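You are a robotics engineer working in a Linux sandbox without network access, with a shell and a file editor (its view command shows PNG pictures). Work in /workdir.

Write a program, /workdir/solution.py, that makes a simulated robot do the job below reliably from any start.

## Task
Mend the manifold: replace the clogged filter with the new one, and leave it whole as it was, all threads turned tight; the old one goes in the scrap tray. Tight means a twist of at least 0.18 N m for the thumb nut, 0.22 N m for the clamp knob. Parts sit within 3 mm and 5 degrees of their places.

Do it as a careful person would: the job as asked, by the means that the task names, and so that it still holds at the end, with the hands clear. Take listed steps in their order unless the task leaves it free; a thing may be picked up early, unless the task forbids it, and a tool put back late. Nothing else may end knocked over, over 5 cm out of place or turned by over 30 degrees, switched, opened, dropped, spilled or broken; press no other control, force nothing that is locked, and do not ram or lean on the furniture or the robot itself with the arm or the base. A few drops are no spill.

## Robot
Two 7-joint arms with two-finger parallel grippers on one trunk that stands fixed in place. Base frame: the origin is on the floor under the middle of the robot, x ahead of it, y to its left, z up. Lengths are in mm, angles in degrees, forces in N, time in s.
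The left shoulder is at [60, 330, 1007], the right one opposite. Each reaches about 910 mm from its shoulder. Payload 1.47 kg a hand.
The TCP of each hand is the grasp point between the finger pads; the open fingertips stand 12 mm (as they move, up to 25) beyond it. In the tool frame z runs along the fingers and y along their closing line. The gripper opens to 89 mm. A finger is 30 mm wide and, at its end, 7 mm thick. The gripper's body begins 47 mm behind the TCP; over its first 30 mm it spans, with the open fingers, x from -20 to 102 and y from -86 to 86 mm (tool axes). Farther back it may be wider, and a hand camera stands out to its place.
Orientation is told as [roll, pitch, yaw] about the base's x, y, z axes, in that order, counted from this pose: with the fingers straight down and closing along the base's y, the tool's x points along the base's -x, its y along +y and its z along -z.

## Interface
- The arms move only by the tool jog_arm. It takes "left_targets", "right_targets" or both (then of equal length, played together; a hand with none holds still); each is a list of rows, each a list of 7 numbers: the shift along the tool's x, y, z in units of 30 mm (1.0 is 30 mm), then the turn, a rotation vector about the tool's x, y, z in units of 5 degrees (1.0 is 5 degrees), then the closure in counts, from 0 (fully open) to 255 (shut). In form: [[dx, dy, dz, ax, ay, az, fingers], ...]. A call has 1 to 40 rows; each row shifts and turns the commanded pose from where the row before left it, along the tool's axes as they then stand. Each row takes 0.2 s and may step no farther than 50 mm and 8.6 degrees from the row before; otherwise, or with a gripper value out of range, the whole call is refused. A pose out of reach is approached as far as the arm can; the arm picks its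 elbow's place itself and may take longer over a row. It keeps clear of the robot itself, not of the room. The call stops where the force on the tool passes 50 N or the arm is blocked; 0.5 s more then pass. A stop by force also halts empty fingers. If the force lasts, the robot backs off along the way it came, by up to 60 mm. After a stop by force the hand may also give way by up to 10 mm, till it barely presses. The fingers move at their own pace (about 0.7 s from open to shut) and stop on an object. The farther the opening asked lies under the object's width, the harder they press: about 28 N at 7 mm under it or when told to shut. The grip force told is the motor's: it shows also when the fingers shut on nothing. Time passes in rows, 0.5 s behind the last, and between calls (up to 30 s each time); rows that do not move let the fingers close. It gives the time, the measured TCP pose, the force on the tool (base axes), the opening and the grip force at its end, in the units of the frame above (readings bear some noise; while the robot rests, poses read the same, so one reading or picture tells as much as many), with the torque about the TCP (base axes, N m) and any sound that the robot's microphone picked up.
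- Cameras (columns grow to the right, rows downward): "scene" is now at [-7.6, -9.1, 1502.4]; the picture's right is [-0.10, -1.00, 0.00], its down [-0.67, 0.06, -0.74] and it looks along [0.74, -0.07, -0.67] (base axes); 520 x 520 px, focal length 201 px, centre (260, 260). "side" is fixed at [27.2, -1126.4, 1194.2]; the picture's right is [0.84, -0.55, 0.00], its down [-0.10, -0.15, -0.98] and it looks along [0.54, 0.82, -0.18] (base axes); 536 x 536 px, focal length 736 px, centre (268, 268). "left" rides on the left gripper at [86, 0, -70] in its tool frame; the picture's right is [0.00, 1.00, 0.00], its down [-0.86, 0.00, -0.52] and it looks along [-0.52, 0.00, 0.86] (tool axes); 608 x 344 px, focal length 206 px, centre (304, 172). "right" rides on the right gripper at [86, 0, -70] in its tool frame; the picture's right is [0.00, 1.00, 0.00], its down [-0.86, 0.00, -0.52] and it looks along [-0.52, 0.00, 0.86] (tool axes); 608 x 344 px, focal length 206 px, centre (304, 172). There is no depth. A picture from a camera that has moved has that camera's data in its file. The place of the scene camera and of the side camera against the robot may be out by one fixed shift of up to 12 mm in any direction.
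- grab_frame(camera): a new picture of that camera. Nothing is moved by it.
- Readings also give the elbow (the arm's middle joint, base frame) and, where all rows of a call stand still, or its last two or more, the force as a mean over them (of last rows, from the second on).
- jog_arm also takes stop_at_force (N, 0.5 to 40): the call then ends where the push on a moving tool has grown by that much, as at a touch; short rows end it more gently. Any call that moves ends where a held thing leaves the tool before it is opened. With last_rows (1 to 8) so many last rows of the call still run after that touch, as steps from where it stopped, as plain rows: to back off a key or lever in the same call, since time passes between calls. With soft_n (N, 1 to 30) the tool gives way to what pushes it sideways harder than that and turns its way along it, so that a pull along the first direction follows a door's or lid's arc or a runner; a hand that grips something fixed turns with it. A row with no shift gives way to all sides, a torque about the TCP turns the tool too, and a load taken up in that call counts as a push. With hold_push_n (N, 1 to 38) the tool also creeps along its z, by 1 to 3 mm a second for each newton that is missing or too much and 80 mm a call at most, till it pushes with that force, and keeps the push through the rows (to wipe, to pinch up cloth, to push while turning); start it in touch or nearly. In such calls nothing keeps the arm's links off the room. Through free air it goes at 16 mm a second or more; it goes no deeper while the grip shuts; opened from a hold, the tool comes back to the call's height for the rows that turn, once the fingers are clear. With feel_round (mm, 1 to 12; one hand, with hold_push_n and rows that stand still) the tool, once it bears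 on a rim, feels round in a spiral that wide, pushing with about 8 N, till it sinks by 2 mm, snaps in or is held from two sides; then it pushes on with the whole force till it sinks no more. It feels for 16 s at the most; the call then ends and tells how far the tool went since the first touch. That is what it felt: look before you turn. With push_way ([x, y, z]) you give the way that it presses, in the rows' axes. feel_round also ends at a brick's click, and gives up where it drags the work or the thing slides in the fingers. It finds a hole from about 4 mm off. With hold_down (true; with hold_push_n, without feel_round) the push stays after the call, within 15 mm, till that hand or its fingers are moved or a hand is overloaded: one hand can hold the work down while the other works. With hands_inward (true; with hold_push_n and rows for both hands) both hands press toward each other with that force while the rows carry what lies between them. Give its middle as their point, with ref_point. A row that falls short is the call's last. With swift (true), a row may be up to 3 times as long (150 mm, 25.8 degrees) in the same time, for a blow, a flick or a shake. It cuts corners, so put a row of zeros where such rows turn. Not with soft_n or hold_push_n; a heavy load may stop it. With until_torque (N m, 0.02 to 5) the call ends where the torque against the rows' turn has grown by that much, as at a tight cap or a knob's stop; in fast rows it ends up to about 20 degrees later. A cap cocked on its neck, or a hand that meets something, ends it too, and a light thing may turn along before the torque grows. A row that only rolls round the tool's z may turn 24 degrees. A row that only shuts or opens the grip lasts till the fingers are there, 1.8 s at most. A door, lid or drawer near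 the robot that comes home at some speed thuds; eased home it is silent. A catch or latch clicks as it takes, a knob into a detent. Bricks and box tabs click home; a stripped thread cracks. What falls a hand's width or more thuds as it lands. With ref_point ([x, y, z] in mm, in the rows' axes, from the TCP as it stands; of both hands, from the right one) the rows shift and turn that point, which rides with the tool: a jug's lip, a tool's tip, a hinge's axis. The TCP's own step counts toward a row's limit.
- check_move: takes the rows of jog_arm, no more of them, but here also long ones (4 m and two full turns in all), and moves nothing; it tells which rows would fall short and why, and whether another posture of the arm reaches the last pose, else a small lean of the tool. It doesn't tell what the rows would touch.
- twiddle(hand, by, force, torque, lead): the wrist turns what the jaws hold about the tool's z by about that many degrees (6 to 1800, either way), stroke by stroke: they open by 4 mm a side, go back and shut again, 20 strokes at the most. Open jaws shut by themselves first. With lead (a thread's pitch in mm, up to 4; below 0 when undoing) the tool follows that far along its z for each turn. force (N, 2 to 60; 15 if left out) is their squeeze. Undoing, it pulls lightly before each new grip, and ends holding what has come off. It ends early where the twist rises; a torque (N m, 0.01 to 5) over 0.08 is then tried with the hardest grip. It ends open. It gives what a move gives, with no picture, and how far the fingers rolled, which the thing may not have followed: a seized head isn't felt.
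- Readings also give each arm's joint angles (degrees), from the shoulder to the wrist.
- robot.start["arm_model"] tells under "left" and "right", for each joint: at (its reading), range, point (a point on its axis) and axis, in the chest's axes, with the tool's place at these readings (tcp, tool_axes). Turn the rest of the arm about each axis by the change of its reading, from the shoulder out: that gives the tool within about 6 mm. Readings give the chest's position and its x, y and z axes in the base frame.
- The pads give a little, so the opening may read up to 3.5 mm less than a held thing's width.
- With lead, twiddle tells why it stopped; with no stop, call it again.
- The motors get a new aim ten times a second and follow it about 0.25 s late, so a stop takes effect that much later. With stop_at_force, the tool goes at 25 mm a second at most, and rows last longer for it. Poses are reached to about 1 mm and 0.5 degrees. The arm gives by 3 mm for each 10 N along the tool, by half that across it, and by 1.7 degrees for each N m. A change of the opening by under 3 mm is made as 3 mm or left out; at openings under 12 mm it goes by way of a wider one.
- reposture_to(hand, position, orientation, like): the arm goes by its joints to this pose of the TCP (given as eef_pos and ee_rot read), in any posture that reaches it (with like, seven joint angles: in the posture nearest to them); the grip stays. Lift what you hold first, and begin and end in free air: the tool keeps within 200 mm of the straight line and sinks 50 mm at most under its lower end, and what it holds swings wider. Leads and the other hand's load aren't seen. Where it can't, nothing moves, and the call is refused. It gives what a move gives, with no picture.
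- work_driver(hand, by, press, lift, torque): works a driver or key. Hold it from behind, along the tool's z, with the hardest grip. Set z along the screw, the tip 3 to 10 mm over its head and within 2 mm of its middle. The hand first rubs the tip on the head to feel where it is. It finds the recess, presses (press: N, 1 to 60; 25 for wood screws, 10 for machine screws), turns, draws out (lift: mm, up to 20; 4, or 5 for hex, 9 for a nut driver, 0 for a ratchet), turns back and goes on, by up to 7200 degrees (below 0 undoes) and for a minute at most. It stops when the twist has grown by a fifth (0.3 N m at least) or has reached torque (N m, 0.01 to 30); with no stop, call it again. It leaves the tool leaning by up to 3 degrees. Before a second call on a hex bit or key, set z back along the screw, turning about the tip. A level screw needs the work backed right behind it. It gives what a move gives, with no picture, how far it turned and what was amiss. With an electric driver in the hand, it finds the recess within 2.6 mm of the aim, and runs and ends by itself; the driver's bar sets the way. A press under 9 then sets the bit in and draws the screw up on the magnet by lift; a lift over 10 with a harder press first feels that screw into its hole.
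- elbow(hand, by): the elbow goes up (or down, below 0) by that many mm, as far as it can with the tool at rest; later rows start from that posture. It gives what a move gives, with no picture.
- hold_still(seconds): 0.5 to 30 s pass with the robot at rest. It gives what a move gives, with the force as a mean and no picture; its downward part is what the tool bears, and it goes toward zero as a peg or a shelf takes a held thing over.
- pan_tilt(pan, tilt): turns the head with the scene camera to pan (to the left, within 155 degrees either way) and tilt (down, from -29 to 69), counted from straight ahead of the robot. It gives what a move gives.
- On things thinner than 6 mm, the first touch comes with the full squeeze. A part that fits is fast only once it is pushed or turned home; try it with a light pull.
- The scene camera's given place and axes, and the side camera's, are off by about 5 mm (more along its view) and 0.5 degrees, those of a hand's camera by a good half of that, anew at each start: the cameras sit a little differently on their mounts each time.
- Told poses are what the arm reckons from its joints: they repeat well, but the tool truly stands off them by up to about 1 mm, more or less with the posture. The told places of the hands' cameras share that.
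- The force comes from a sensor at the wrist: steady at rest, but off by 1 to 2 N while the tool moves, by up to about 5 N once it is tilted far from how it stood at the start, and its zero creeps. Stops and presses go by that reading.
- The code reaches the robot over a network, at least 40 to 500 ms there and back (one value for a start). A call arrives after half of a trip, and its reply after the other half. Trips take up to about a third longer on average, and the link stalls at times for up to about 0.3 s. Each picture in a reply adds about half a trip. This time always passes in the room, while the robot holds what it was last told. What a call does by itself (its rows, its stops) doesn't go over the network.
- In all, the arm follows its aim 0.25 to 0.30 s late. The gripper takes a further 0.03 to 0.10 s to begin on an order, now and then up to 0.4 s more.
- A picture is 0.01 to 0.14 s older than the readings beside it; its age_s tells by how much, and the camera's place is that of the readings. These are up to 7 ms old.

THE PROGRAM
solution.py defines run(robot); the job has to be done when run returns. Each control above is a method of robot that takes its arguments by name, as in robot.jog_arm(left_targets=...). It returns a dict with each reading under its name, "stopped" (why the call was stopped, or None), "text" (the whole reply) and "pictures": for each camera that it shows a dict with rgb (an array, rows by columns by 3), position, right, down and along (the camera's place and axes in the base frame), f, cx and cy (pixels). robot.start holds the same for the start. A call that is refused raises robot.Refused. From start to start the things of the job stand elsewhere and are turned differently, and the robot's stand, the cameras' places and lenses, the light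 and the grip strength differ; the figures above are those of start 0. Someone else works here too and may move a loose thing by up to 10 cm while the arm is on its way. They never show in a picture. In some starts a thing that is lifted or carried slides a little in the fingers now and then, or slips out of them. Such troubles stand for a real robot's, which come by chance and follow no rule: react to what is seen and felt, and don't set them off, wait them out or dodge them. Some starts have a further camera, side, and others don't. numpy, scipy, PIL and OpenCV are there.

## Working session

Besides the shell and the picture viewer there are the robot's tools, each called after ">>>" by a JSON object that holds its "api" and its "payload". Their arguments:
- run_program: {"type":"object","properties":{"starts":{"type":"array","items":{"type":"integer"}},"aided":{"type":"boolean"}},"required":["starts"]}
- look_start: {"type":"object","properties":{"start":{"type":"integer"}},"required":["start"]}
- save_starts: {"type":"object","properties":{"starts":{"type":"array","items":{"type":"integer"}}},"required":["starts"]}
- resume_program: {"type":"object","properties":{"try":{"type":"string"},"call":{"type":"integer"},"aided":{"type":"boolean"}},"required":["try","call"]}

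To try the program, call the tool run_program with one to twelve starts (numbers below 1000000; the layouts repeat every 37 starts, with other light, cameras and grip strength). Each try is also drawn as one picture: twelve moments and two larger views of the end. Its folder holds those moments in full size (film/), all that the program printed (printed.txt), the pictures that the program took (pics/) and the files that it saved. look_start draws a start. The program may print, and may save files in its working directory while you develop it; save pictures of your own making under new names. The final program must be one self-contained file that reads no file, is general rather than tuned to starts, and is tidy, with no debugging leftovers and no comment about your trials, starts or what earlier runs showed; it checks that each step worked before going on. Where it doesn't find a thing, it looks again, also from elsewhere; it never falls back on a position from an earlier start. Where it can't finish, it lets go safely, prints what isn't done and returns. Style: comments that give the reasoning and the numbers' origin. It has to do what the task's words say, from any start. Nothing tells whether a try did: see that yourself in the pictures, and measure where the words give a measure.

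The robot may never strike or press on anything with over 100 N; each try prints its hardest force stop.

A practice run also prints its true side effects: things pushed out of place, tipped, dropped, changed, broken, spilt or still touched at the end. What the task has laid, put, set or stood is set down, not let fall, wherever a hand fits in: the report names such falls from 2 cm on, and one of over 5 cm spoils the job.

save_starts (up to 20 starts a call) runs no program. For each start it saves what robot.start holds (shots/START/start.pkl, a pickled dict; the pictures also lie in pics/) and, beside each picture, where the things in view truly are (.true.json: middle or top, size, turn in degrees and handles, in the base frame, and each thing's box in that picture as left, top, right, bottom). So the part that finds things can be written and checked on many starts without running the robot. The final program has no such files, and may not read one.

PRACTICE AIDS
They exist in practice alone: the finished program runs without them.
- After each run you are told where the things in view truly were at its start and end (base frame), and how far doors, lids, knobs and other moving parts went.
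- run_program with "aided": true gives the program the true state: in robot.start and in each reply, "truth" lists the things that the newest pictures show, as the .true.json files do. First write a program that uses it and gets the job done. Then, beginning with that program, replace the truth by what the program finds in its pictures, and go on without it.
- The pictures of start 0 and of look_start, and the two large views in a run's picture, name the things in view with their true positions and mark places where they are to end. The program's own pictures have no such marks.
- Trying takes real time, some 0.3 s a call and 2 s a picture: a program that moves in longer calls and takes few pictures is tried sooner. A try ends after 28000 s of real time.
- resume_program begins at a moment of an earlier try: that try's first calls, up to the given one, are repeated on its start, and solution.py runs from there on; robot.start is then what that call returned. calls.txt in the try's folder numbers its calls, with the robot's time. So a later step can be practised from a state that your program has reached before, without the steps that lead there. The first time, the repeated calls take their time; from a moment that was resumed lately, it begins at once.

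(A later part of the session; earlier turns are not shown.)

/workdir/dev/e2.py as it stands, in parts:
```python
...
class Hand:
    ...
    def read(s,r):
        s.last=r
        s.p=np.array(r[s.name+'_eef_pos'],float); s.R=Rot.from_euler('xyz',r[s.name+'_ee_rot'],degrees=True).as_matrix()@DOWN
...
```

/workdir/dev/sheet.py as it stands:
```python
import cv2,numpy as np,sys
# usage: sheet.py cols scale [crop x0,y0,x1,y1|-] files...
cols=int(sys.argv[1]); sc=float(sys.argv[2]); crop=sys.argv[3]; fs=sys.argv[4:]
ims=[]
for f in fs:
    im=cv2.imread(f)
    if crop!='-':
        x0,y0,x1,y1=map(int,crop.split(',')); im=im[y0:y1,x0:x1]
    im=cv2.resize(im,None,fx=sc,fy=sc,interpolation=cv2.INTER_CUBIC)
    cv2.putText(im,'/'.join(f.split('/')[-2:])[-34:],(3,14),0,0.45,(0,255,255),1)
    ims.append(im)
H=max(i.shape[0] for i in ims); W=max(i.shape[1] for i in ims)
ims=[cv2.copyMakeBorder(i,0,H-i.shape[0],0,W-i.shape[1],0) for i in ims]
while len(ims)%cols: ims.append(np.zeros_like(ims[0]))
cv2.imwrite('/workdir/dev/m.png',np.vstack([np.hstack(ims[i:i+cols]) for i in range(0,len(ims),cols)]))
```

View /workdir/dev/m.png

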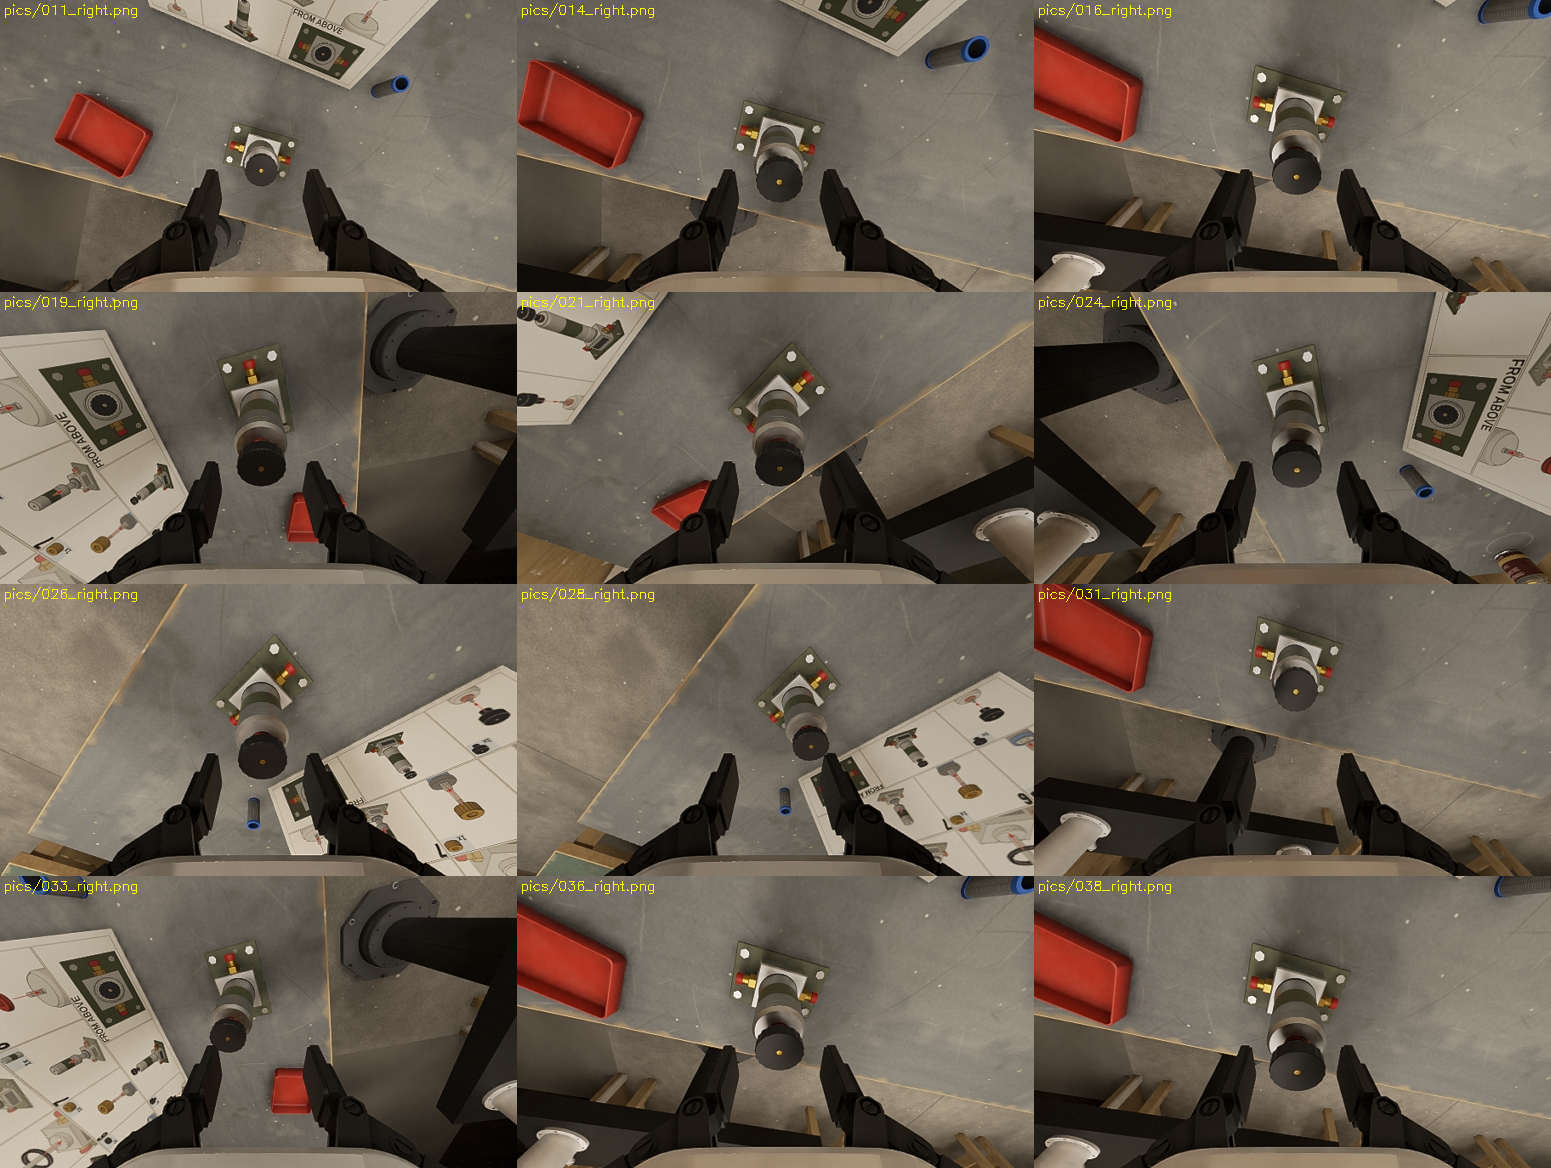

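```bash
cd /workdir; cat > dev/cal1.py <<'EOF'
import numpy as np, cv2, pickle, sys
from scipy.spatial.transform import Rotation as Rot
from scipy.optimize import least_squares
np.set_printoptions(precision=2,suppress=True,linewidth=160)
def cam(e):
    pic=e['pic']; Rc=np.array([pic['right'],pic['down'],pic['along']]).T
    return np.array(pic['position']),Rc
def proj(e,P,x=np.zeros(6)):
    c,Rc=cam(e); c=c+Rc@x[:3]; Rc=Rc@Rot.from_rotvec(x[3:6],degrees=True).as_matrix()
    q=(np.atleast_2d(P)-c)@Rc; p=e['pic']
    return q[:,:2]/q[:,2:]*p['f']+[p['cx'],p['cy']]
def dot(e,uv):
    im=e['pic']['rgb'].astype(float); u,v=np.round(uv).astype(int); r=16
    w=im[v-r:v+r+1,u-r:u+r+1]; y=w[...,0]-w[...,2]
    ys=cv2.GaussianBlur(y,(0,0),1.2); j,i=np.unravel_index(ys.argmax(),ys.shape)
    Y,X=np.mgrid[:2*r+1,:2*r+1]; m=np.hypot(X-i,Y-j)<7
    bg=np.median(y[(np.hypot(X-i,Y-j)>7)&(np.hypot(X-i,Y-j)<10)]); g=np.clip((y-bg)/(ys.max()-bg)-0.2,0,0.5)*m
    return np.array([(g*X).sum()/g.sum()+u-r,(g*Y).sum()/g.sum()+v-r])
for s in (0,5,10,14,17,19,21,34):
    L=[e for e in pickle.load(open(f'runs/011_start{s}/log.pkl','rb')) if e['tag']=='cal']
    k=[t for t in L[0]['truth'] if t['name']=='clamp knob'][0]['centre']; K=np.array([k[0],k[1],907.])
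    if s==0:
        c,Rc=cam(L[2]); print('mount',L[2]['R'].T@(c-L[2]['p']),L[2]['R'].T@Rc, L[2]['pic'].keys(), L[2]['pic']['f'],L[2]['pic']['cx'])
    D=np.array([dot(e,proj(e,K)[0]) for e in L])+0.5
    def res(x,idx):
        return np.r_[np.concatenate([(proj(L[i],x[6:],x[:6])[0]-D[i])/0.5 for i in idx]),x[:3]/2.0,x[3:6]/0.3]
    for idx in (range(12),[0,2,3,5,6,11],[0,2,3,6]):
        o=least_squares(res,np.r_[np.zeros(6),K],args=(idx,)); x=o.x
        r=np.array([proj(L[i],x[6:],x[:6])[0]-D[i] for i in range(12)])
        sd=np.sqrt(np.diag(np.linalg.inv(o.jac.T@o.jac)))
        print(s,L[0]['hand'],'cam',x[:6],'knob err',x[6:]-K,'rms',r.std().round(2),'sd',sd[6:])
    print('   res',r.T.round(1).tolist())
EOF
python3 dev/cal1.py
```

```text
mount [ 85.62  -0.79 -71.5 ] [[ 0.   -0.86 -0.52]
 [ 1.    0.    0.  ]
 [-0.   -0.52  0.86]] dict_keys(['position', 'right', 'down', 'along', 'f', 'cx', 'cy', 'age_s', 'rgb']) 205.9 304.0
0 right cam [ 2.6  -0.04  0.59  0.09 -0.08 -0.12] knob err [-0.42  0.16  0.27] rms 0.3 sd [0.13 0.12 1.03]
0 right cam [ 2.49 -0.49 -0.69  0.04 -0.01 -0.09] knob err [-0.44  0.13  0.19] rms 0.38 sd [0.17 0.16 1.23]
0 right cam [ 2.14 -0.27  0.04  0.03  0.1  -0.02] knob err [-0.46  0.07  0.26] rms 0.37 sd [0.2  0.19 1.33]
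   res [[-0.0, 0.4, 0.4, -0.1, -0.0, -0.0, -0.2, -0.7, 0.2, 0.0, 0.6, 1.0], [-0.0, 0.0, -0.1, 0.4, 0.1, -0.7, -0.3, -0.3, 0.5, 0.2, 0.3, 0.4]]
5 left cam [-0.42 -0.18 -2.52 -0.1   0.05 -0.04] knob err [-0.37  1.05 -1.53] rms 0.21 sd [0.13 0.13 1.05]
5 left cam [-0.43  0.37 -0.11 -0.04  0.03  0.01] knob err [-0.2   1.05 -1.62] rms 0.48 sd [0.17 0.16 1.24]
5 left cam [-0.4   0.36 -0.06 -0.04  0.02 -0.  ] knob err [-0.21  1.03 -1.71] rms 0.49 sd [0.2  0.2  1.35]
   res [[0.1, -0.1, 0.1, -0.0, 0.7, 0.1, -0.1, -0.5, 0.1, 0.9, -0.3, -0.1], [0.0, 0.0, 0.1, -0.2, -0.4, -0.3, 0.2, 0.3, -1.9, -0.4, -0.3, -0.1]]
10 right cam [ 1.57  0.59 -5.03 -0.24  0.04  0.03] knob err [ 0.01 -0.7   0.1 ] rms 0.33 sd [0.14 0.13 1.05]
10 right cam [ 1.4   1.1  -1.97 -0.13  0.12 -0.03] knob err [ 0.2  -0.67 -0.11] rms 0.63 sd [0.17 0.16 1.25]
10 right cam [ 1.4   1.72 -0.2  -0.16  0.11 -0.02] knob err [ 0.04 -0.66  0.59] rms 0.87 sd [0.2  0.19 1.34]
   res [[0.1, 0.1, 0.1, -0.0, -0.8, -0.4, -0.0, 1.0, 0.1, -1.7, 0.3, -0.0], [0.2, 0.7, -0.1, 0.2, 0.9, -0.4, -0.1, 0.0, -3.2, -0.1, 0.2, 1.4]]
14 left cam [-0.94  0.9  -2.14 -0.15 -0.04 -0.12] knob err [-0.39 -0.44  0.66] rms 0.17 sd [0.13 0.13 1.04]
14 left cam [-1.    1.09 -0.36 -0.11  0.01  0.02] knob err [-0.28 -0.4   0.31] rms 0.34 sd [0.17 0.16 1.24]
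14 left cam [-0.97  1.13 -0.12 -0.11  0.01  0.01] knob err [-0.29 -0.43  0.23] rms 0.37 sd [0.2  0.19 1.33]
   res [[0.1, -0.3, -0.2, 0.1, 0.4, 0.0, 0.0, -0.7, -0.4, 0.4, -0.2, -0.1], [0.1, 0.3, -0.0, 0.1, -0.4, -0.4, -0.1, 0.2, -1.3, -0.3, -0.2, 0.0]]
17 left cam [-3.11 -0.08  6.99 -0.05 -0.07  0.3 ] knob err [-0.16  0.84  1.47] rms 0.29 sd [0.12 0.12 0.98]
17 left cam [-3.35 -0.16  2.63  0.09 -0.03  0.06] knob err [-0.28  0.73  2.49] rms 0.82 sd [0.16 0.16 1.2 ]
17 left cam [-3.32 -0.98  0.23  0.1  -0.08  0.03] knob err [-0.16  0.77  1.72] rms 1.2 sd [0.2  0.19 1.29]
   res [[0.2, -0.3, -0.0, -0.0, 0.1, 0.1, -0.2, 1.5, 0.7, -1.6, 0.2, -0.5], [-0.1, -0.6, 0.2, -0.3, 0.5, 0.0, 0.1, 1.0, 4.7, 1.8, 0.5, -1.8]]
19 right cam [-2.7  -1.34 -4.76  0.06 -0.14  0.12] knob err [ 0.72  0.16 -0.38] rms 0.23 sd [0.14 0.13 1.05]
19 right cam [-2.59 -0.96 -1.69  0.06 -0.16 -0.01] knob err [ 0.88  0.17 -0.75] rms 0.57 sd [0.17 0.16 1.24]
19 right cam [-2.6  -0.3   0.07  0.03 -0.14  0.02] knob err [0.7  0.15 0.02] rms 0.83 sd [0.2  0.19 1.33]
   res [[-0.0, -0.2, 0.1, -0.2, -0.4, -0.5, 0.0, 1.3, 0.2, -1.4, 0.2, 0.3], [-0.0, 0.4, 0.2, 0.0, 0.1, -0.2, -0.2, -0.4, -3.0, -0.8, -0.1, 1.5]]
21 right cam [ 0.64  2.31  4.82 -0.16  0.08 -0.21] knob err [ 0.19 -0.97  1.57] rms 0.22 sd [0.13 0.12 1.01]
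21 right cam [ 0.78  1.8   1.39 -0.13  0.05 -0.02] knob err [ 0.16 -0.91  1.81] rms 0.66 sd [0.16 0.16 1.23]
21 right cam [ 0.71  1.21 -0.13 -0.11  0.08 -0.01] knob err [ 0.28 -0.9   1.  ] rms 0.91 sd [0.2  0.19 1.34]
   res [[0.1, 0.2, 0.1, -0.1, -0.5, 0.1, 0.0, -1.0, -0.8, 1.3, 0.2, 0.3], [0.1, -0.4, 0.0, 0.1, 0.3, -0.4, -0.2, 0.7, 3.6, 0.9, -0.2, -1.4]]
34 right cam [ 1.12  1.56  2.53 -0.12 -0.12 -0.2 ] knob err [-0.11  0.3   1.32] rms 0.26 sd [0.13 0.12 0.99]
34 right cam [ 1.07  1.22  0.73 -0.1  -0.08 -0.06] knob err [-0.14  0.29  1.39] rms 0.44 sd [0.16 0.16 1.21]
34 right cam [ 0.92  0.97 -0.11 -0.09 -0.01 -0.01] knob err [-0.12  0.26  1.01] rms 0.57 sd [0.2  0.19 1.3 ]
   res [[-0.1, 0.6, 0.4, -0.2, 0.0, -0.3, -0.0, -1.0, -0.2, 0.5, 0.2, 0.6], [0.1, 0.1, 0.1, 0.3, 0.2, -0.4, -0.4, 0.1, 2.0, 0.8, 0.3, -0.7]]
```

```bash
cd /workdir; cat > dev/cal2.py <<'EOF'
import numpy as np, pickle
from scipy.spatial.transform import Rotation as Rot
np.set_printoptions(precision=2,suppress=True,linewidth=160)
for s in (0,5,10,14,17,19,21,34):
    L=[e for e in pickle.load(open(f'runs/011_start{s}/log.pkl','rb')) if e['tag']=='cal']
    M=np.array([e['R'].T@(np.array(e['pic']['position'])-e['p']) for e in L])
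    A=np.array([(e['R'].T@np.array([e['pic'][k] for k in('right','down','along')]).T) for e in L])
    n=np.array([[0,-.857,-.515],[1,0,0],[0,-.515,.857]])
    a=np.array([Rot.from_matrix(n.T@x).as_rotvec(degrees=True) for x in A])
    print(s,M.mean(0),M.std(0),a.mean(0),a.std(0),L[0]['pic']['f'])
print(M); print(L[0]['pic']['position'],L[0]['pic']['right'])
EOF
python3 dev/cal2.py
```

```text
0 [ 86.08  -0.1  -71.07] [0.42 0.49 0.33] [-0.08  0.07 -0.01] [0.1  0.09 0.07] 205.9
5 [ 85.99  -0.05 -69.78] [0.48 0.51 0.35] [-0.15  0.03  0.03] [0.06 0.07 0.04] 205.9
10 [ 86.34   0.42 -71.27] [0.61 0.55 0.41] [-0.14 -0.02  0.01] [0.04 0.06 0.07] 205.9
14 [ 85.91   0.01 -69.83] [0.46 0.5  0.21] [-0.15  0.03 -0.06] [0.03 0.05 0.02] 205.9
17 [ 86.19  -0.38 -69.77] [0.5  0.58 0.17] [-0.11  0.01  0.02] [0.04 0.03 0.05] 205.9
19 [ 86.69  -0.   -71.39] [0.61 0.37 0.39] [-0.14  0.06 -0.13] [0.03 0.04 0.04] 205.9
21 [ 86.31   0.22 -71.26] [0.39 0.42 0.19] [-0.13  0.04 -0.03] [0.05 0.05 0.04] 205.9
34 [ 86.1   -0.15 -71.22] [0.4  0.54 0.2 ] [-0.11 -0.03  0.07] [0.06 0.07 0.04] 205.9
[[ 86.18  -0.17 -71.38]
 [ 86.2   -0.94 -70.67]
 [ 85.71  -0.31 -71.3 ]
 [ 85.94   0.77 -71.25]
 [ 85.39  -0.41 -71.4 ]
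 [ 86.34  -0.35 -71.25]
 [ 86.83   0.   -71.25]
 [ 86.77   0.25 -71.15]
 [ 85.92  -0.89 -71.45]
 [ 86.21   0.85 -71.25]
 [ 85.84  -0.08 -71.05]
 [ 85.84  -0.5  -71.2 ]]
[ 682.   -28.2 1100.2] [ 0.44 -0.9   0.  ]
```

```bash
cd /workdir; cat > dev/cal3.py <<'EOF'
exec(open('dev/cal1.py').read().split('for s in')[0])
N=np.array([[0,-.857,-.515],[1,0,0],[0,-.515,.857]]); N=Rot.from_matrix(N).as_matrix()
def cam_t(e): return e['p']+e['R']@[86,0,-70],e['R']@N
cam0=cam
for s in (0,5,10,14,17,19,21,34):
    L=[e for e in pickle.load(open(f'runs/011_start{s}/log.pkl','rb')) if e['tag']=='cal']
    k=[t for t in L[0]['truth'] if t['name']=='clamp knob'][0]['centre']; K=np.array([k[0],k[1],907.])
    cam=cam0
    D=np.array([dot(e,proj(e,K)[0]) for e in L])+0.5
    for cam in (cam0,cam_t):
        def res(x,idx):
            return np.r_[np.concatenate([(proj(L[i],x[6:],x[:6])[0]-D[i])/0.3 for i in idx]),x[:3]/[2,2,5.],x[3:6]/0.3]
        o=least_squares(res,np.r_[np.zeros(6),K],args=(range(12),)); x=o.x
        r=np.array([proj(L[i],x[6:],x[:6])[0]-D[i] for i in range(12)])
        print(s,L[0]['hand'],'cam',x[:6],'knob err',x[6:]-K,'rms',r.std().round(2))
    M=np.array([np.array(e['pic']['position'])-e['p']-e['R']@[86,0,-70] for e in L])
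    print('   world diff',M.mean(0),M.std(0))
print(M, [e['J'] for e in L])
EOF
python3 dev/cal3.py; cat runs/011_start34/printed.txt | tail -13
```

```text
0 right cam [ 2.77  0.06  0.73  0.13 -0.15 -0.15] knob err [-0.42  0.15  0.24] rms 0.3
0 right cam [ 2.53 -0.91  1.94 -0.06 -0.06 -0.23] knob err [ 0.02  0.4  -1.96] rms 0.31
   world diff [-0.55  0.05  1.07] [0.26 0.24 0.34]
5 left cam [-0.51 -0.16 -3.22 -0.15  0.08 -0.07] knob err [-0.36  1.05 -1.13] rms 0.2
5 left cam [-0.26  0.68 -3.    0.03  0.    0.14] knob err [ 0.38  0.87 -0.53] rms 0.28
   world diff [-0.48  0.3  -0.24] [0.31 0.26 0.35]
10 right cam [ 1.66  0.77 -6.54 -0.31  0.02  0.06] knob err [ 0.02 -0.71  1.04] rms 0.29
10 right cam [ 0.64  0.14 -6.94 -0.65  0.39 -0.16] knob err [-0.28  0.07  0.17] rms 0.21
   world diff [ 0.43 -0.72  1.3 ] [0.2  0.37 0.44]
14 left cam [-1.01  1.02 -2.77 -0.18 -0.02 -0.17] knob err [-0.39 -0.43  1.11] rms 0.15
14 left cam [-0.89  0.97 -2.12 -0.26  0.01 -0.1 ] knob err [ 0.25 -0.89  1.1 ] rms 0.13
   world diff [-0.53  0.35 -0.19] [0.21 0.18 0.18]
17 left cam [-3.07 -1.08  8.75 -0.19 -0.07  0.41] knob err [-0.13  0.82 -0.08] rms 0.2
17 left cam [-3.04 -1.15  8.63 -0.18 -0.12  0.36] knob err [-0.22  0.1  -0.09] rms 0.16
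   world diff [ 0.23  0.77 -0.22] [0.29 0.22 0.16]
19 right cam [-2.68 -0.98 -6.14  0.07 -0.14  0.17] knob err [0.72 0.15 0.51] rms 0.19
19 right cam [-3.2  -1.65 -6.44 -0.06  0.07 -0.09] knob err [ 0.23  0.14 -1.5 ] rms 0.35
   world diff [0.75 0.11 1.46] [0.31 0.37 0.36]
21 right cam [ 0.52  1.92  5.94 -0.2   0.11 -0.31] knob err [ 0.19 -0.96  0.8 ] rms 0.18
21 right cam [ 0.67  2.16  5.38 -0.16  0.05 -0.29] knob err [ 0.03 -0.24 -0.32] rms 0.13
   world diff [ 0.19 -0.54  1.29] [0.18 0.23 0.2 ]
34 right cam [ 1.21  1.35  3.1  -0.15 -0.17 -0.28] knob err [-0.1   0.3   0.93] rms 0.24
34 right cam [ 0.71  1.58  3.1  -0.15 -0.03 -0.32] knob err [ 0.27  0.14 -0.16] rms 0.31
   world diff [-0.47  0.36  1.22] [0.2  0.32 0.19]
[[-0.45 -0.03  1.33]
 [-0.39  0.86  0.7 ]
 [-0.39  0.15  1.3 ]
 [-0.76  0.11  1.25]
 [-0.27  0.68  1.4 ]
 [-0.32  0.37  1.25]
 [-0.69  0.46  1.25]
 [-0.5   0.64  1.15]
 [-0.46  0.76  1.45]
 [-0.86 -0.14  1.25]
 [-0.18  0.01  1.05]
 [-0.36  0.39  1.2 ]] [[48.3, 17.0, -25.1, 101.1, 11.4, 38.7, -7.5], [47.0, 26.3, -25.5, 93.9, 15.1, 47.6, -9.3], [41.1, 39.0, -23.7, 70.1, 15.2, 74.0, -7.8], [52.0, 43.9, -42.9, 69.4, 29.1, 77.2, 105.3], [46.9, 41.2, -33.5, 69.6, 21.9, 75.5, 49.0], [33.7, 37.7, -12.1, 69.9, 7.5, 73.4, -64.0], [27.8, 37.0, -2.9, 70.4, 1.7, 72.7, -121.1], [27.9, 26.3, -2.7, 79.7, 1.1, 74.0, -120.8], [41.0, 27.7, -20.7, 79.4, 9.9, 74.7, -5.8], [54.3, 31.7, -39.7, 79.0, 20.1, 76.5, 108.3], [36.7, 38.0, -16.8, 70.2, 10.6, 73.4, -5.5], [38.3, 38.8, -18.8, 72.7, 12.3, 70.6, -6.4]]
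17.8 right [ 640.  -50. 1000.] -154 25 err [-0.8  0.6 -1. ] [-0.  -0.1  0.2] [48.3, 17.0, -25.1, 101.1, 11.4, 38.7, -7.5] None
19.2 right [640. -50. 940.] -154 15 err [-0.3 -0.1 -0.5] [ 0.  -0.2  0.1] [47.0, 26.3, -25.5, 93.9, 15.1, 47.6, -9.3] None
20.7 right [640. -50. 935.] -154 0 err [-0.5 -0.1 -1.3] [-0.2  0.1  0. ] [41.1, 39.0, -23.7, 70.1, 15.2, 74.0, -7.8] None
24.9 right [640. -50. 935.] -274 0 err [-0.3 -0.2 -0.6] [0.1 0.1 0.1] [52.0, 43.9, -42.9, 69.4, 29.1, 77.2, 105.3] None
27.4 right [640. -50. 935.] -214 0 err [-0.3 -0.6 -0.8] [-0.2  0.2 -0.2] [46.9, 41.2, -33.5, 69.6, 21.9, 75.5, 49.0] None
31.8 right [640. -50. 935.] -94 0 err [-0.3  0.  -1.1] [-0.3  0.2  0.1] [33.7, 37.7, -12.1, 69.9, 7.5, 73.4, -64.0] None
34.4 right [640. -50. 935.] -34 0 err [-0.2  0.3 -0.7] [-0.1 -0.   0.3] [27.8, 37.0, -2.9, 70.4, 1.7, 72.7, -121.1] None
35.7 right [604.  -67.4 980. ] -34 0 err [-0.8 -0.4 -0.6] [-0.1 -0.1  0.2] [27.9, 26.3, -2.7, 79.7, 1.1, 74.0, -120.8] None
40.1 right [604.  -67.4 980. ] -154 0 err [-0.4 -0.7 -0.7] [ 0.   0.1 -0.1] [41.0, 27.7, -20.7, 79.4, 9.9, 74.7, -5.8] None
44.2 right [604.  -67.4 980. ] -274 0 err [-0.1 -0.  -1.3] [-0.1  0.   0.1] [54.3, 31.7, -39.7, 79.0, 20.1, 76.5, 108.3] None
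48.4 right [640. -50. 935.] -154 0 err [-0.1  0.  -0.8] [-0.1  0.   0. ] [36.7, 38.0, -16.8, 70.2, 10.6, 73.4, -5.5] None
49.8 right [640. -50. 915.] -154 0 err [-0.7 -0.8 -0.8] [-0.2  0.1 -0.1] [38.3, 38.8, -18.8, 72.7, 12.3, 70.6, -6.4] None
51.1 right [640. -50. 960.] -154 10 err [-0.6 -0.3 -0.5] [ 0.2  0.3 -0.1] [40.8, 28.2, -19.6, 84.6, 11.3, 59.1, -6.5] None
```

```bash
cd /workdir; for d in runs/00[3-9]_start0 runs/010_start0; do echo $d: $(cd $d; ls *.png | grep -v film.png | sed 's/.png//'); done
```

```text
runs/003_start0: a0 a1 a2 a3 a4 a5 a6 g0 g100 g150 g200 g230 g255 g50
runs/004_start0: a1 a2 b0 b1 b2
runs/005_start0: b0
runs/006_start0: b0 b1 b2 b3 b4 b5 k0 k1 k2 k3 k4 n0 n1 n2 w0 w1 w2 w3 w4 w5 w6 w7
runs/007_start0: d0 d1 d2 d3 d4 d5 f0 f1 f2 f3 f4 f5 n0 n1 n2 n3 n4 nn1 nn2
runs/008_start0: d0 d1 f0 f1 f2 f3 f4 n0 n1 p0 p1 p2
runs/009_start0:
runs/010_start0: b0 k0 w0 w1
```

```bash
cd /workdir; python3 dev/sheet.py 6 1.3 204,110,404,310 runs/006_start0/{k0,k1,k2,k3,k4,w0,w1,w2,w3,w4,w5,w6,w7,b0,b1,b2,b3,b4,b5,n0,n1,n2}.png runs/010_start0/{b0,w0}.png
```

```text
(no output)
```

View /workdir/dev/m.png

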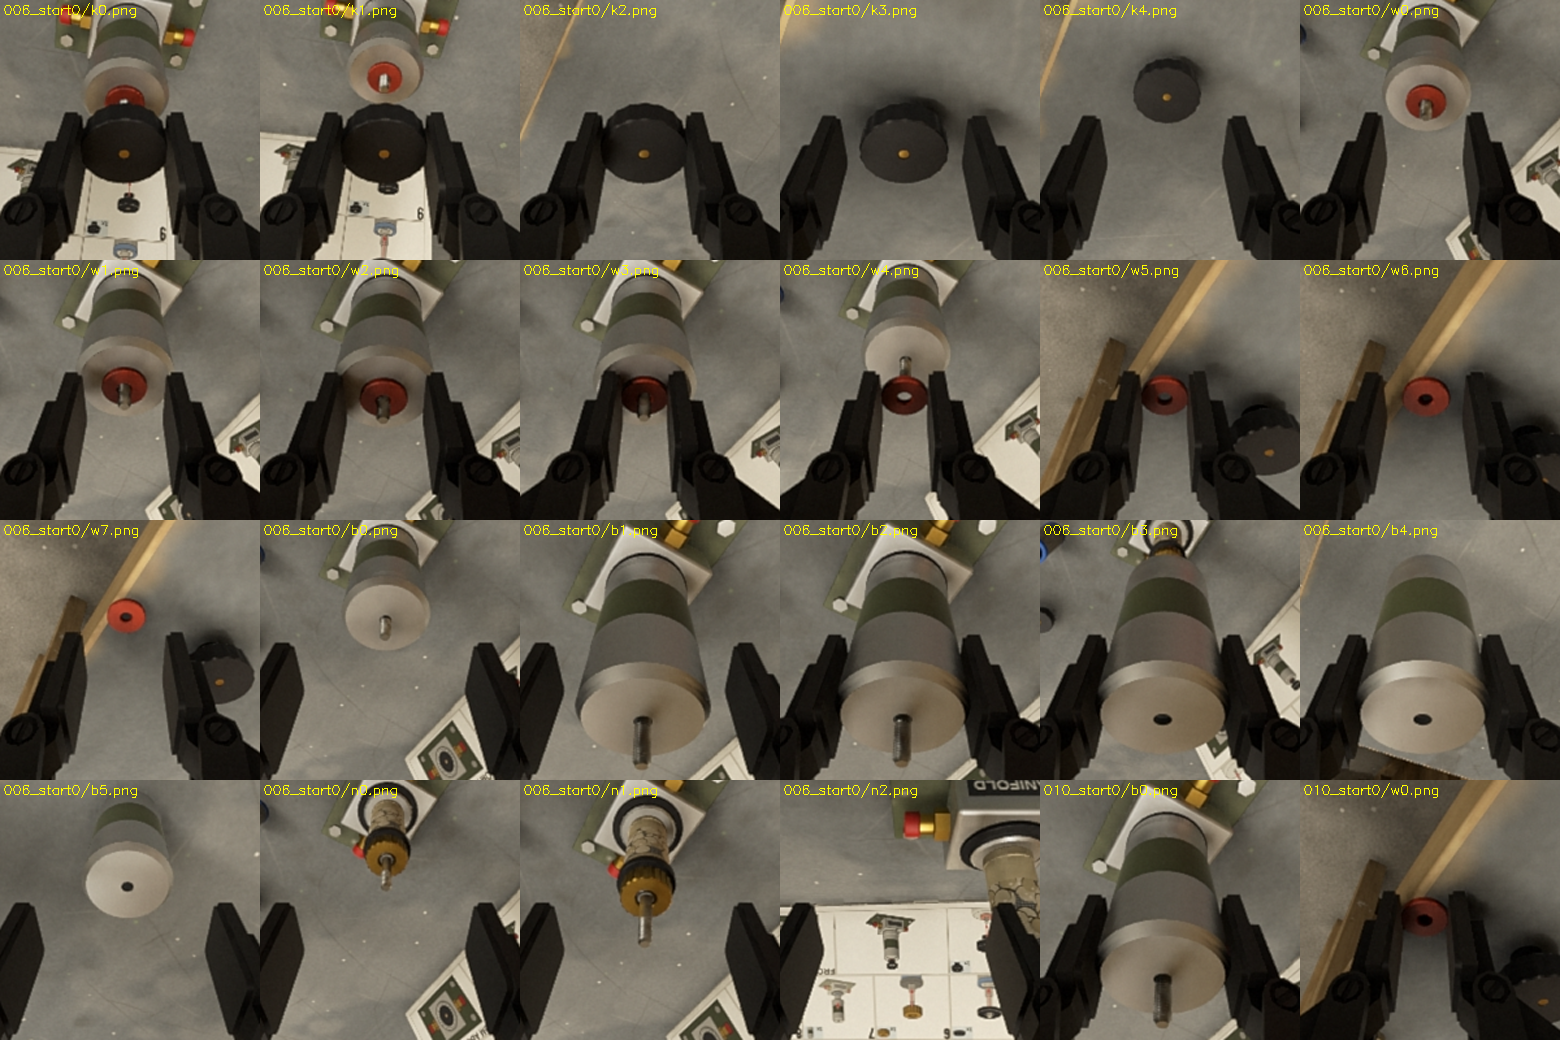

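```bash
cd /workdir; python3 dev/sheet.py 6 1.3 204,110,404,310 runs/007_start0/{n0,n1,n2,n3,n4,d0,d1,d2,d3,d4,d5,f0,f1,f2,f3,f4,f5,nn1,nn2}.png runs/008_start0/{f0,f1,f2,f3,d0,d1,n0,n1,p0,p1,p2}.png
```

```text
(no output)
```

View /workdir/dev/m.png

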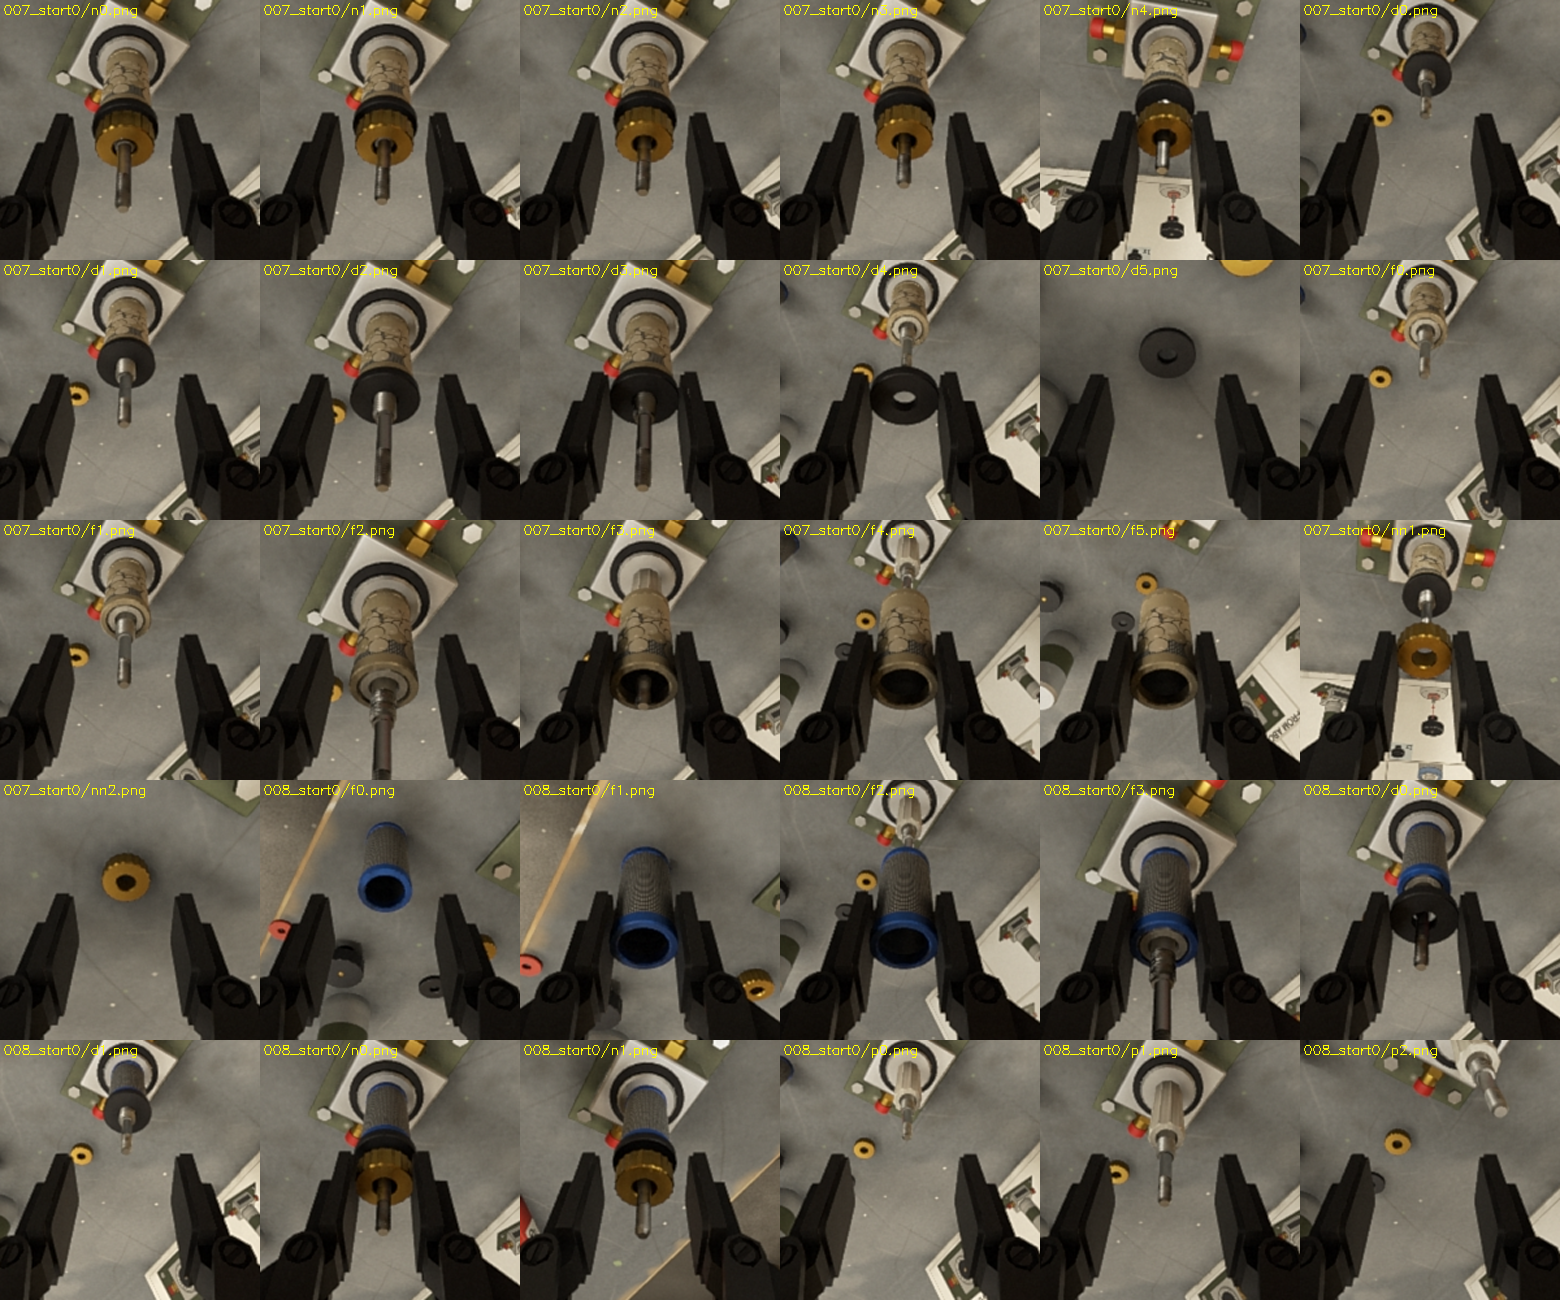

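```bash
cd /workdir; cat > dev/t.py <<'EOF'
import pickle,json,glob
for s in (0,5,10,14,17,19,21,34):
    L=pickle.load(open(f'runs/011_start{s}/log.pkl','rb')); T={}
    for e in L:
        for t in e['truth']: T[t['name']]=t
    print(s,T.get('leaflet'),[k for k in T] if s==0 else '')
EOF
python3 dev/t.py; python3 dev/sheet.py 2 1.4 - runs/011_start5/pics/000_side.png $(ls runs/011_start5/film/* | sed -n 8p); ls runs/011_start5/film | head -30 | tr '\n' ' '
```

```text
0 {'name': 'leaflet', 'centre': [988.0, -203.0, 873.0], 'size': [420.0, 193.0, 265.0], 'yaw': -86.0, 'tilt': 0, 'foot_top_z': [740.0, 1005.0]} ['bowl seal', 'new filter', 'filter bowl', 'fiber washer', 'clamp knob', 'scrap', 'scrap tray', 'leaflet']
5 {'name': 'leaflet', 'centre': [884.0, -18.0, 873.0], 'size': [420.0, 193.0, 265.0], 'yaw': -79.0, 'tilt': 0, 'foot_top_z': [740.0, 1005.0]} 
10 {'name': 'leaflet', 'centre': [1067.0, -3.0, 873.0], 'size': [420.0, 193.0, 265.0], 'yaw': -83.0, 'tilt': 0, 'foot_top_z': [740.0, 1005.0]} 
14 {'name': 'leaflet', 'centre': [884.0, 45.0, 873.0], 'size': [420.0, 193.0, 265.0], 'yaw': -93.0, 'tilt': 0, 'foot_top_z': [740.0, 1005.0]} 
17 {'name': 'leaflet', 'centre': [1039.0, 90.0, 873.0], 'size': [420.0, 193.0, 265.0], 'yaw': -77.0, 'tilt': 0, 'foot_top_z': [740.0, 1005.0]} 
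19 {'name': 'leaflet', 'centre': [977.0, -91.0, 873.0], 'size': [420.0, 193.0, 265.0], 'yaw': -96.0, 'tilt': 0, 'foot_top_z': [740.0, 1005.0]} 
21 {'name': 'leaflet', 'centre': [916.0, -278.0, 873.0], 'size': [420.0, 193.0, 265.0], 'yaw': -80.0, 'tilt': 0, 'foot_top_z': [740.0, 1005.0]} 
34 {'name': 'leaflet', 'centre': [918.0, -133.0, 873.0], 'size': [420.0, 193.0, 265.0], 'yaw': -91.0, 'tilt': 0, 'foot_top_z': [740.0, 1005.0]} 
00_0s.png 01_7s.png 02_7s.png 03_14s.png 04_19s.png 05_27s.png 06_27s.png 07_34s.png 08_43s.png 09_52s.png 10_52s.png 11_55s.png 
```

View /workdir/dev/m.png

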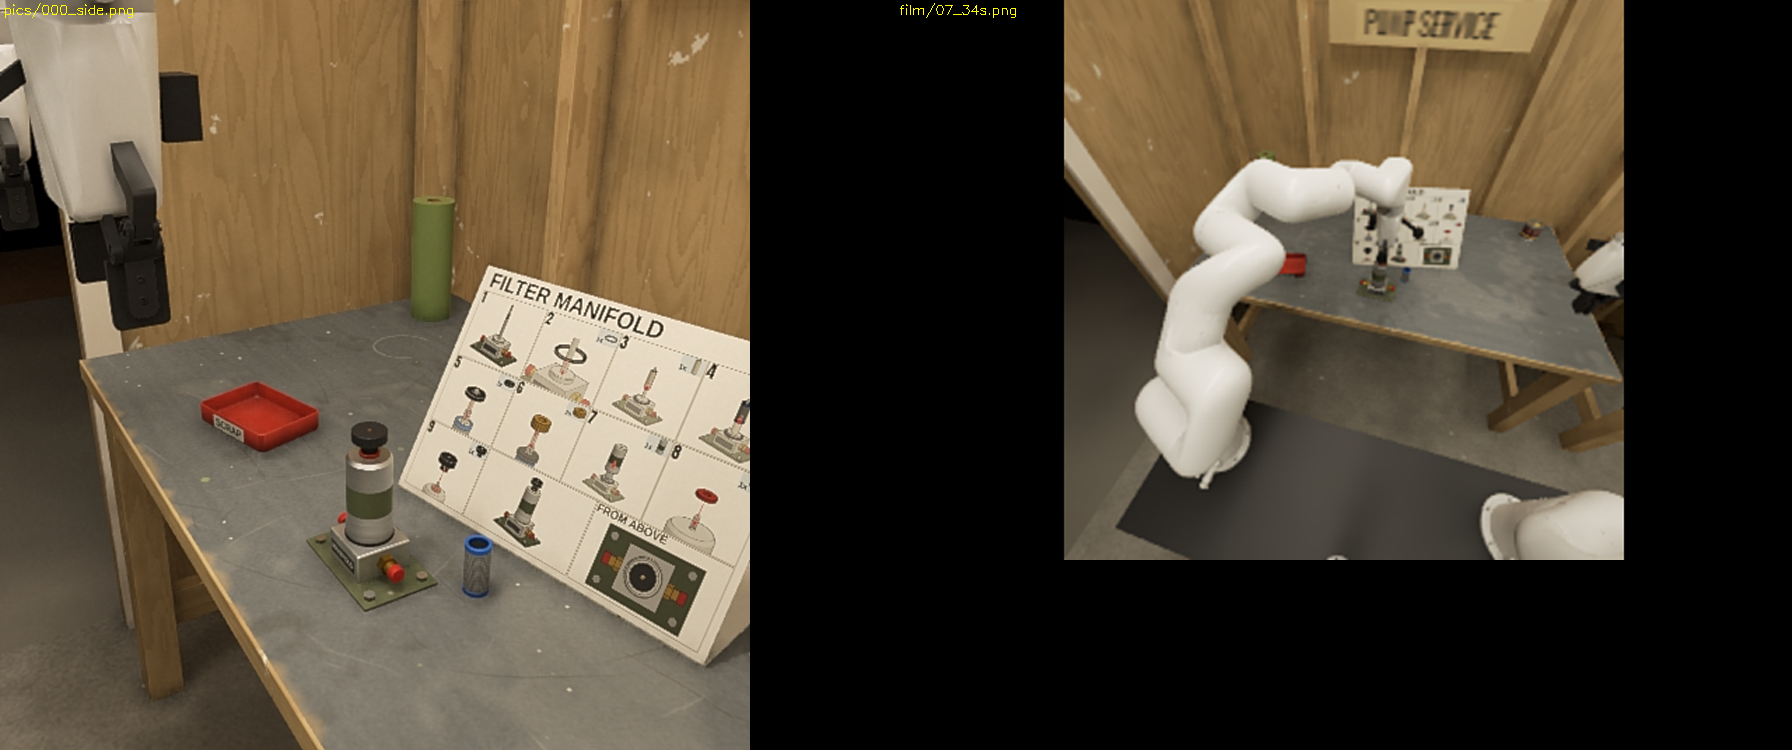

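```bash
cd /workdir; python3 - <<'EOF'
import pickle
d=pickle.load(open('runs/006_start0/k4.pkl','rb')); print(type(d), d.keys() if hasattr(d,'keys') else len(d))
for k,v in d.items():
    if k!='rgb': print(k, v if not hasattr(v,'keys') else {a:b for a,b in v.items() if a!='rgb'})
EOF
python3 dev/sheet.py 4 3.2 244,130,364,300 runs/006_start0/{k3,b4,w6}.png runs/007_start0/{nn1,d4,f4}.png runs/008_start0/{f1,p1}.png
```

```text
<class 'dict'> dict_keys(['pic', 'read'])
pic {'position': array([ 556. , -224.7,  890.6]), 'right': array([8.667e-01, 4.989e-01, 2.000e-04]), 'down': array([ 0.4254, -0.7391,  0.5223]), 'along': array([ 0.2607, -0.4526, -0.8527]), 'f': 205.9, 'cx': 304.0, 'cy': 172.0, 'age_s': 0.024}
read {'stopped': None, 'text': 'taken', 'taken': '', 'truth': [{'name': 'bowl seal', 'centre': [690.0, -100.0, 782.0], 'size': [54.0, 54.0, 4.0], 'yaw': -90.0, 'tilt': 0, 'foot_top_z': [780.0, 784.0]}, {'name': 'new filter', 'centre': [576.0, -181.0, 770.0], 'size': [28.0, 28.0, 60.0], 'yaw': -146.0, 'tilt': 0, 'foot_top_z': [740.0, 800.0]}, {'name': 'filter bowl', 'centre': [690.0, -100.0, 831.0], 'size': [51.0, 51.0, 94.0], 'yaw': -90.0, 'tilt': 0, 'foot_top_z': [784.0, 878.0]}, {'name': 'fiber washer', 'centre': [690.0, -100.0, 880.0], 'size': [22.0, 22.0, 4.0], 'yaw': -90.0, 'tilt': 0, 'foot_top_z': [878.0, 882.0]}, {'name': 'clamp knob', 'centre': [600.0, -300.0, 752.0], 'size': [38.0, 38.0, 25.0], 'yaw': 88.0, 'tilt': 0, 'foot_top_z': [740.0, 765.0]}, {'name': 'scrap', 'top': [745.0, 180.0, 744.0], 'size': [144.0, 104.0], 'yaw': -55.0}, {'name': 'leaflet', 'centre': [988.0, -203.0, 873.0], 'size': [420.0, 193.0, 265.0], 'yaw': -86.0, 'tilt': 0, 'foot_top_z': [740.0, 1005.0]}]}
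```

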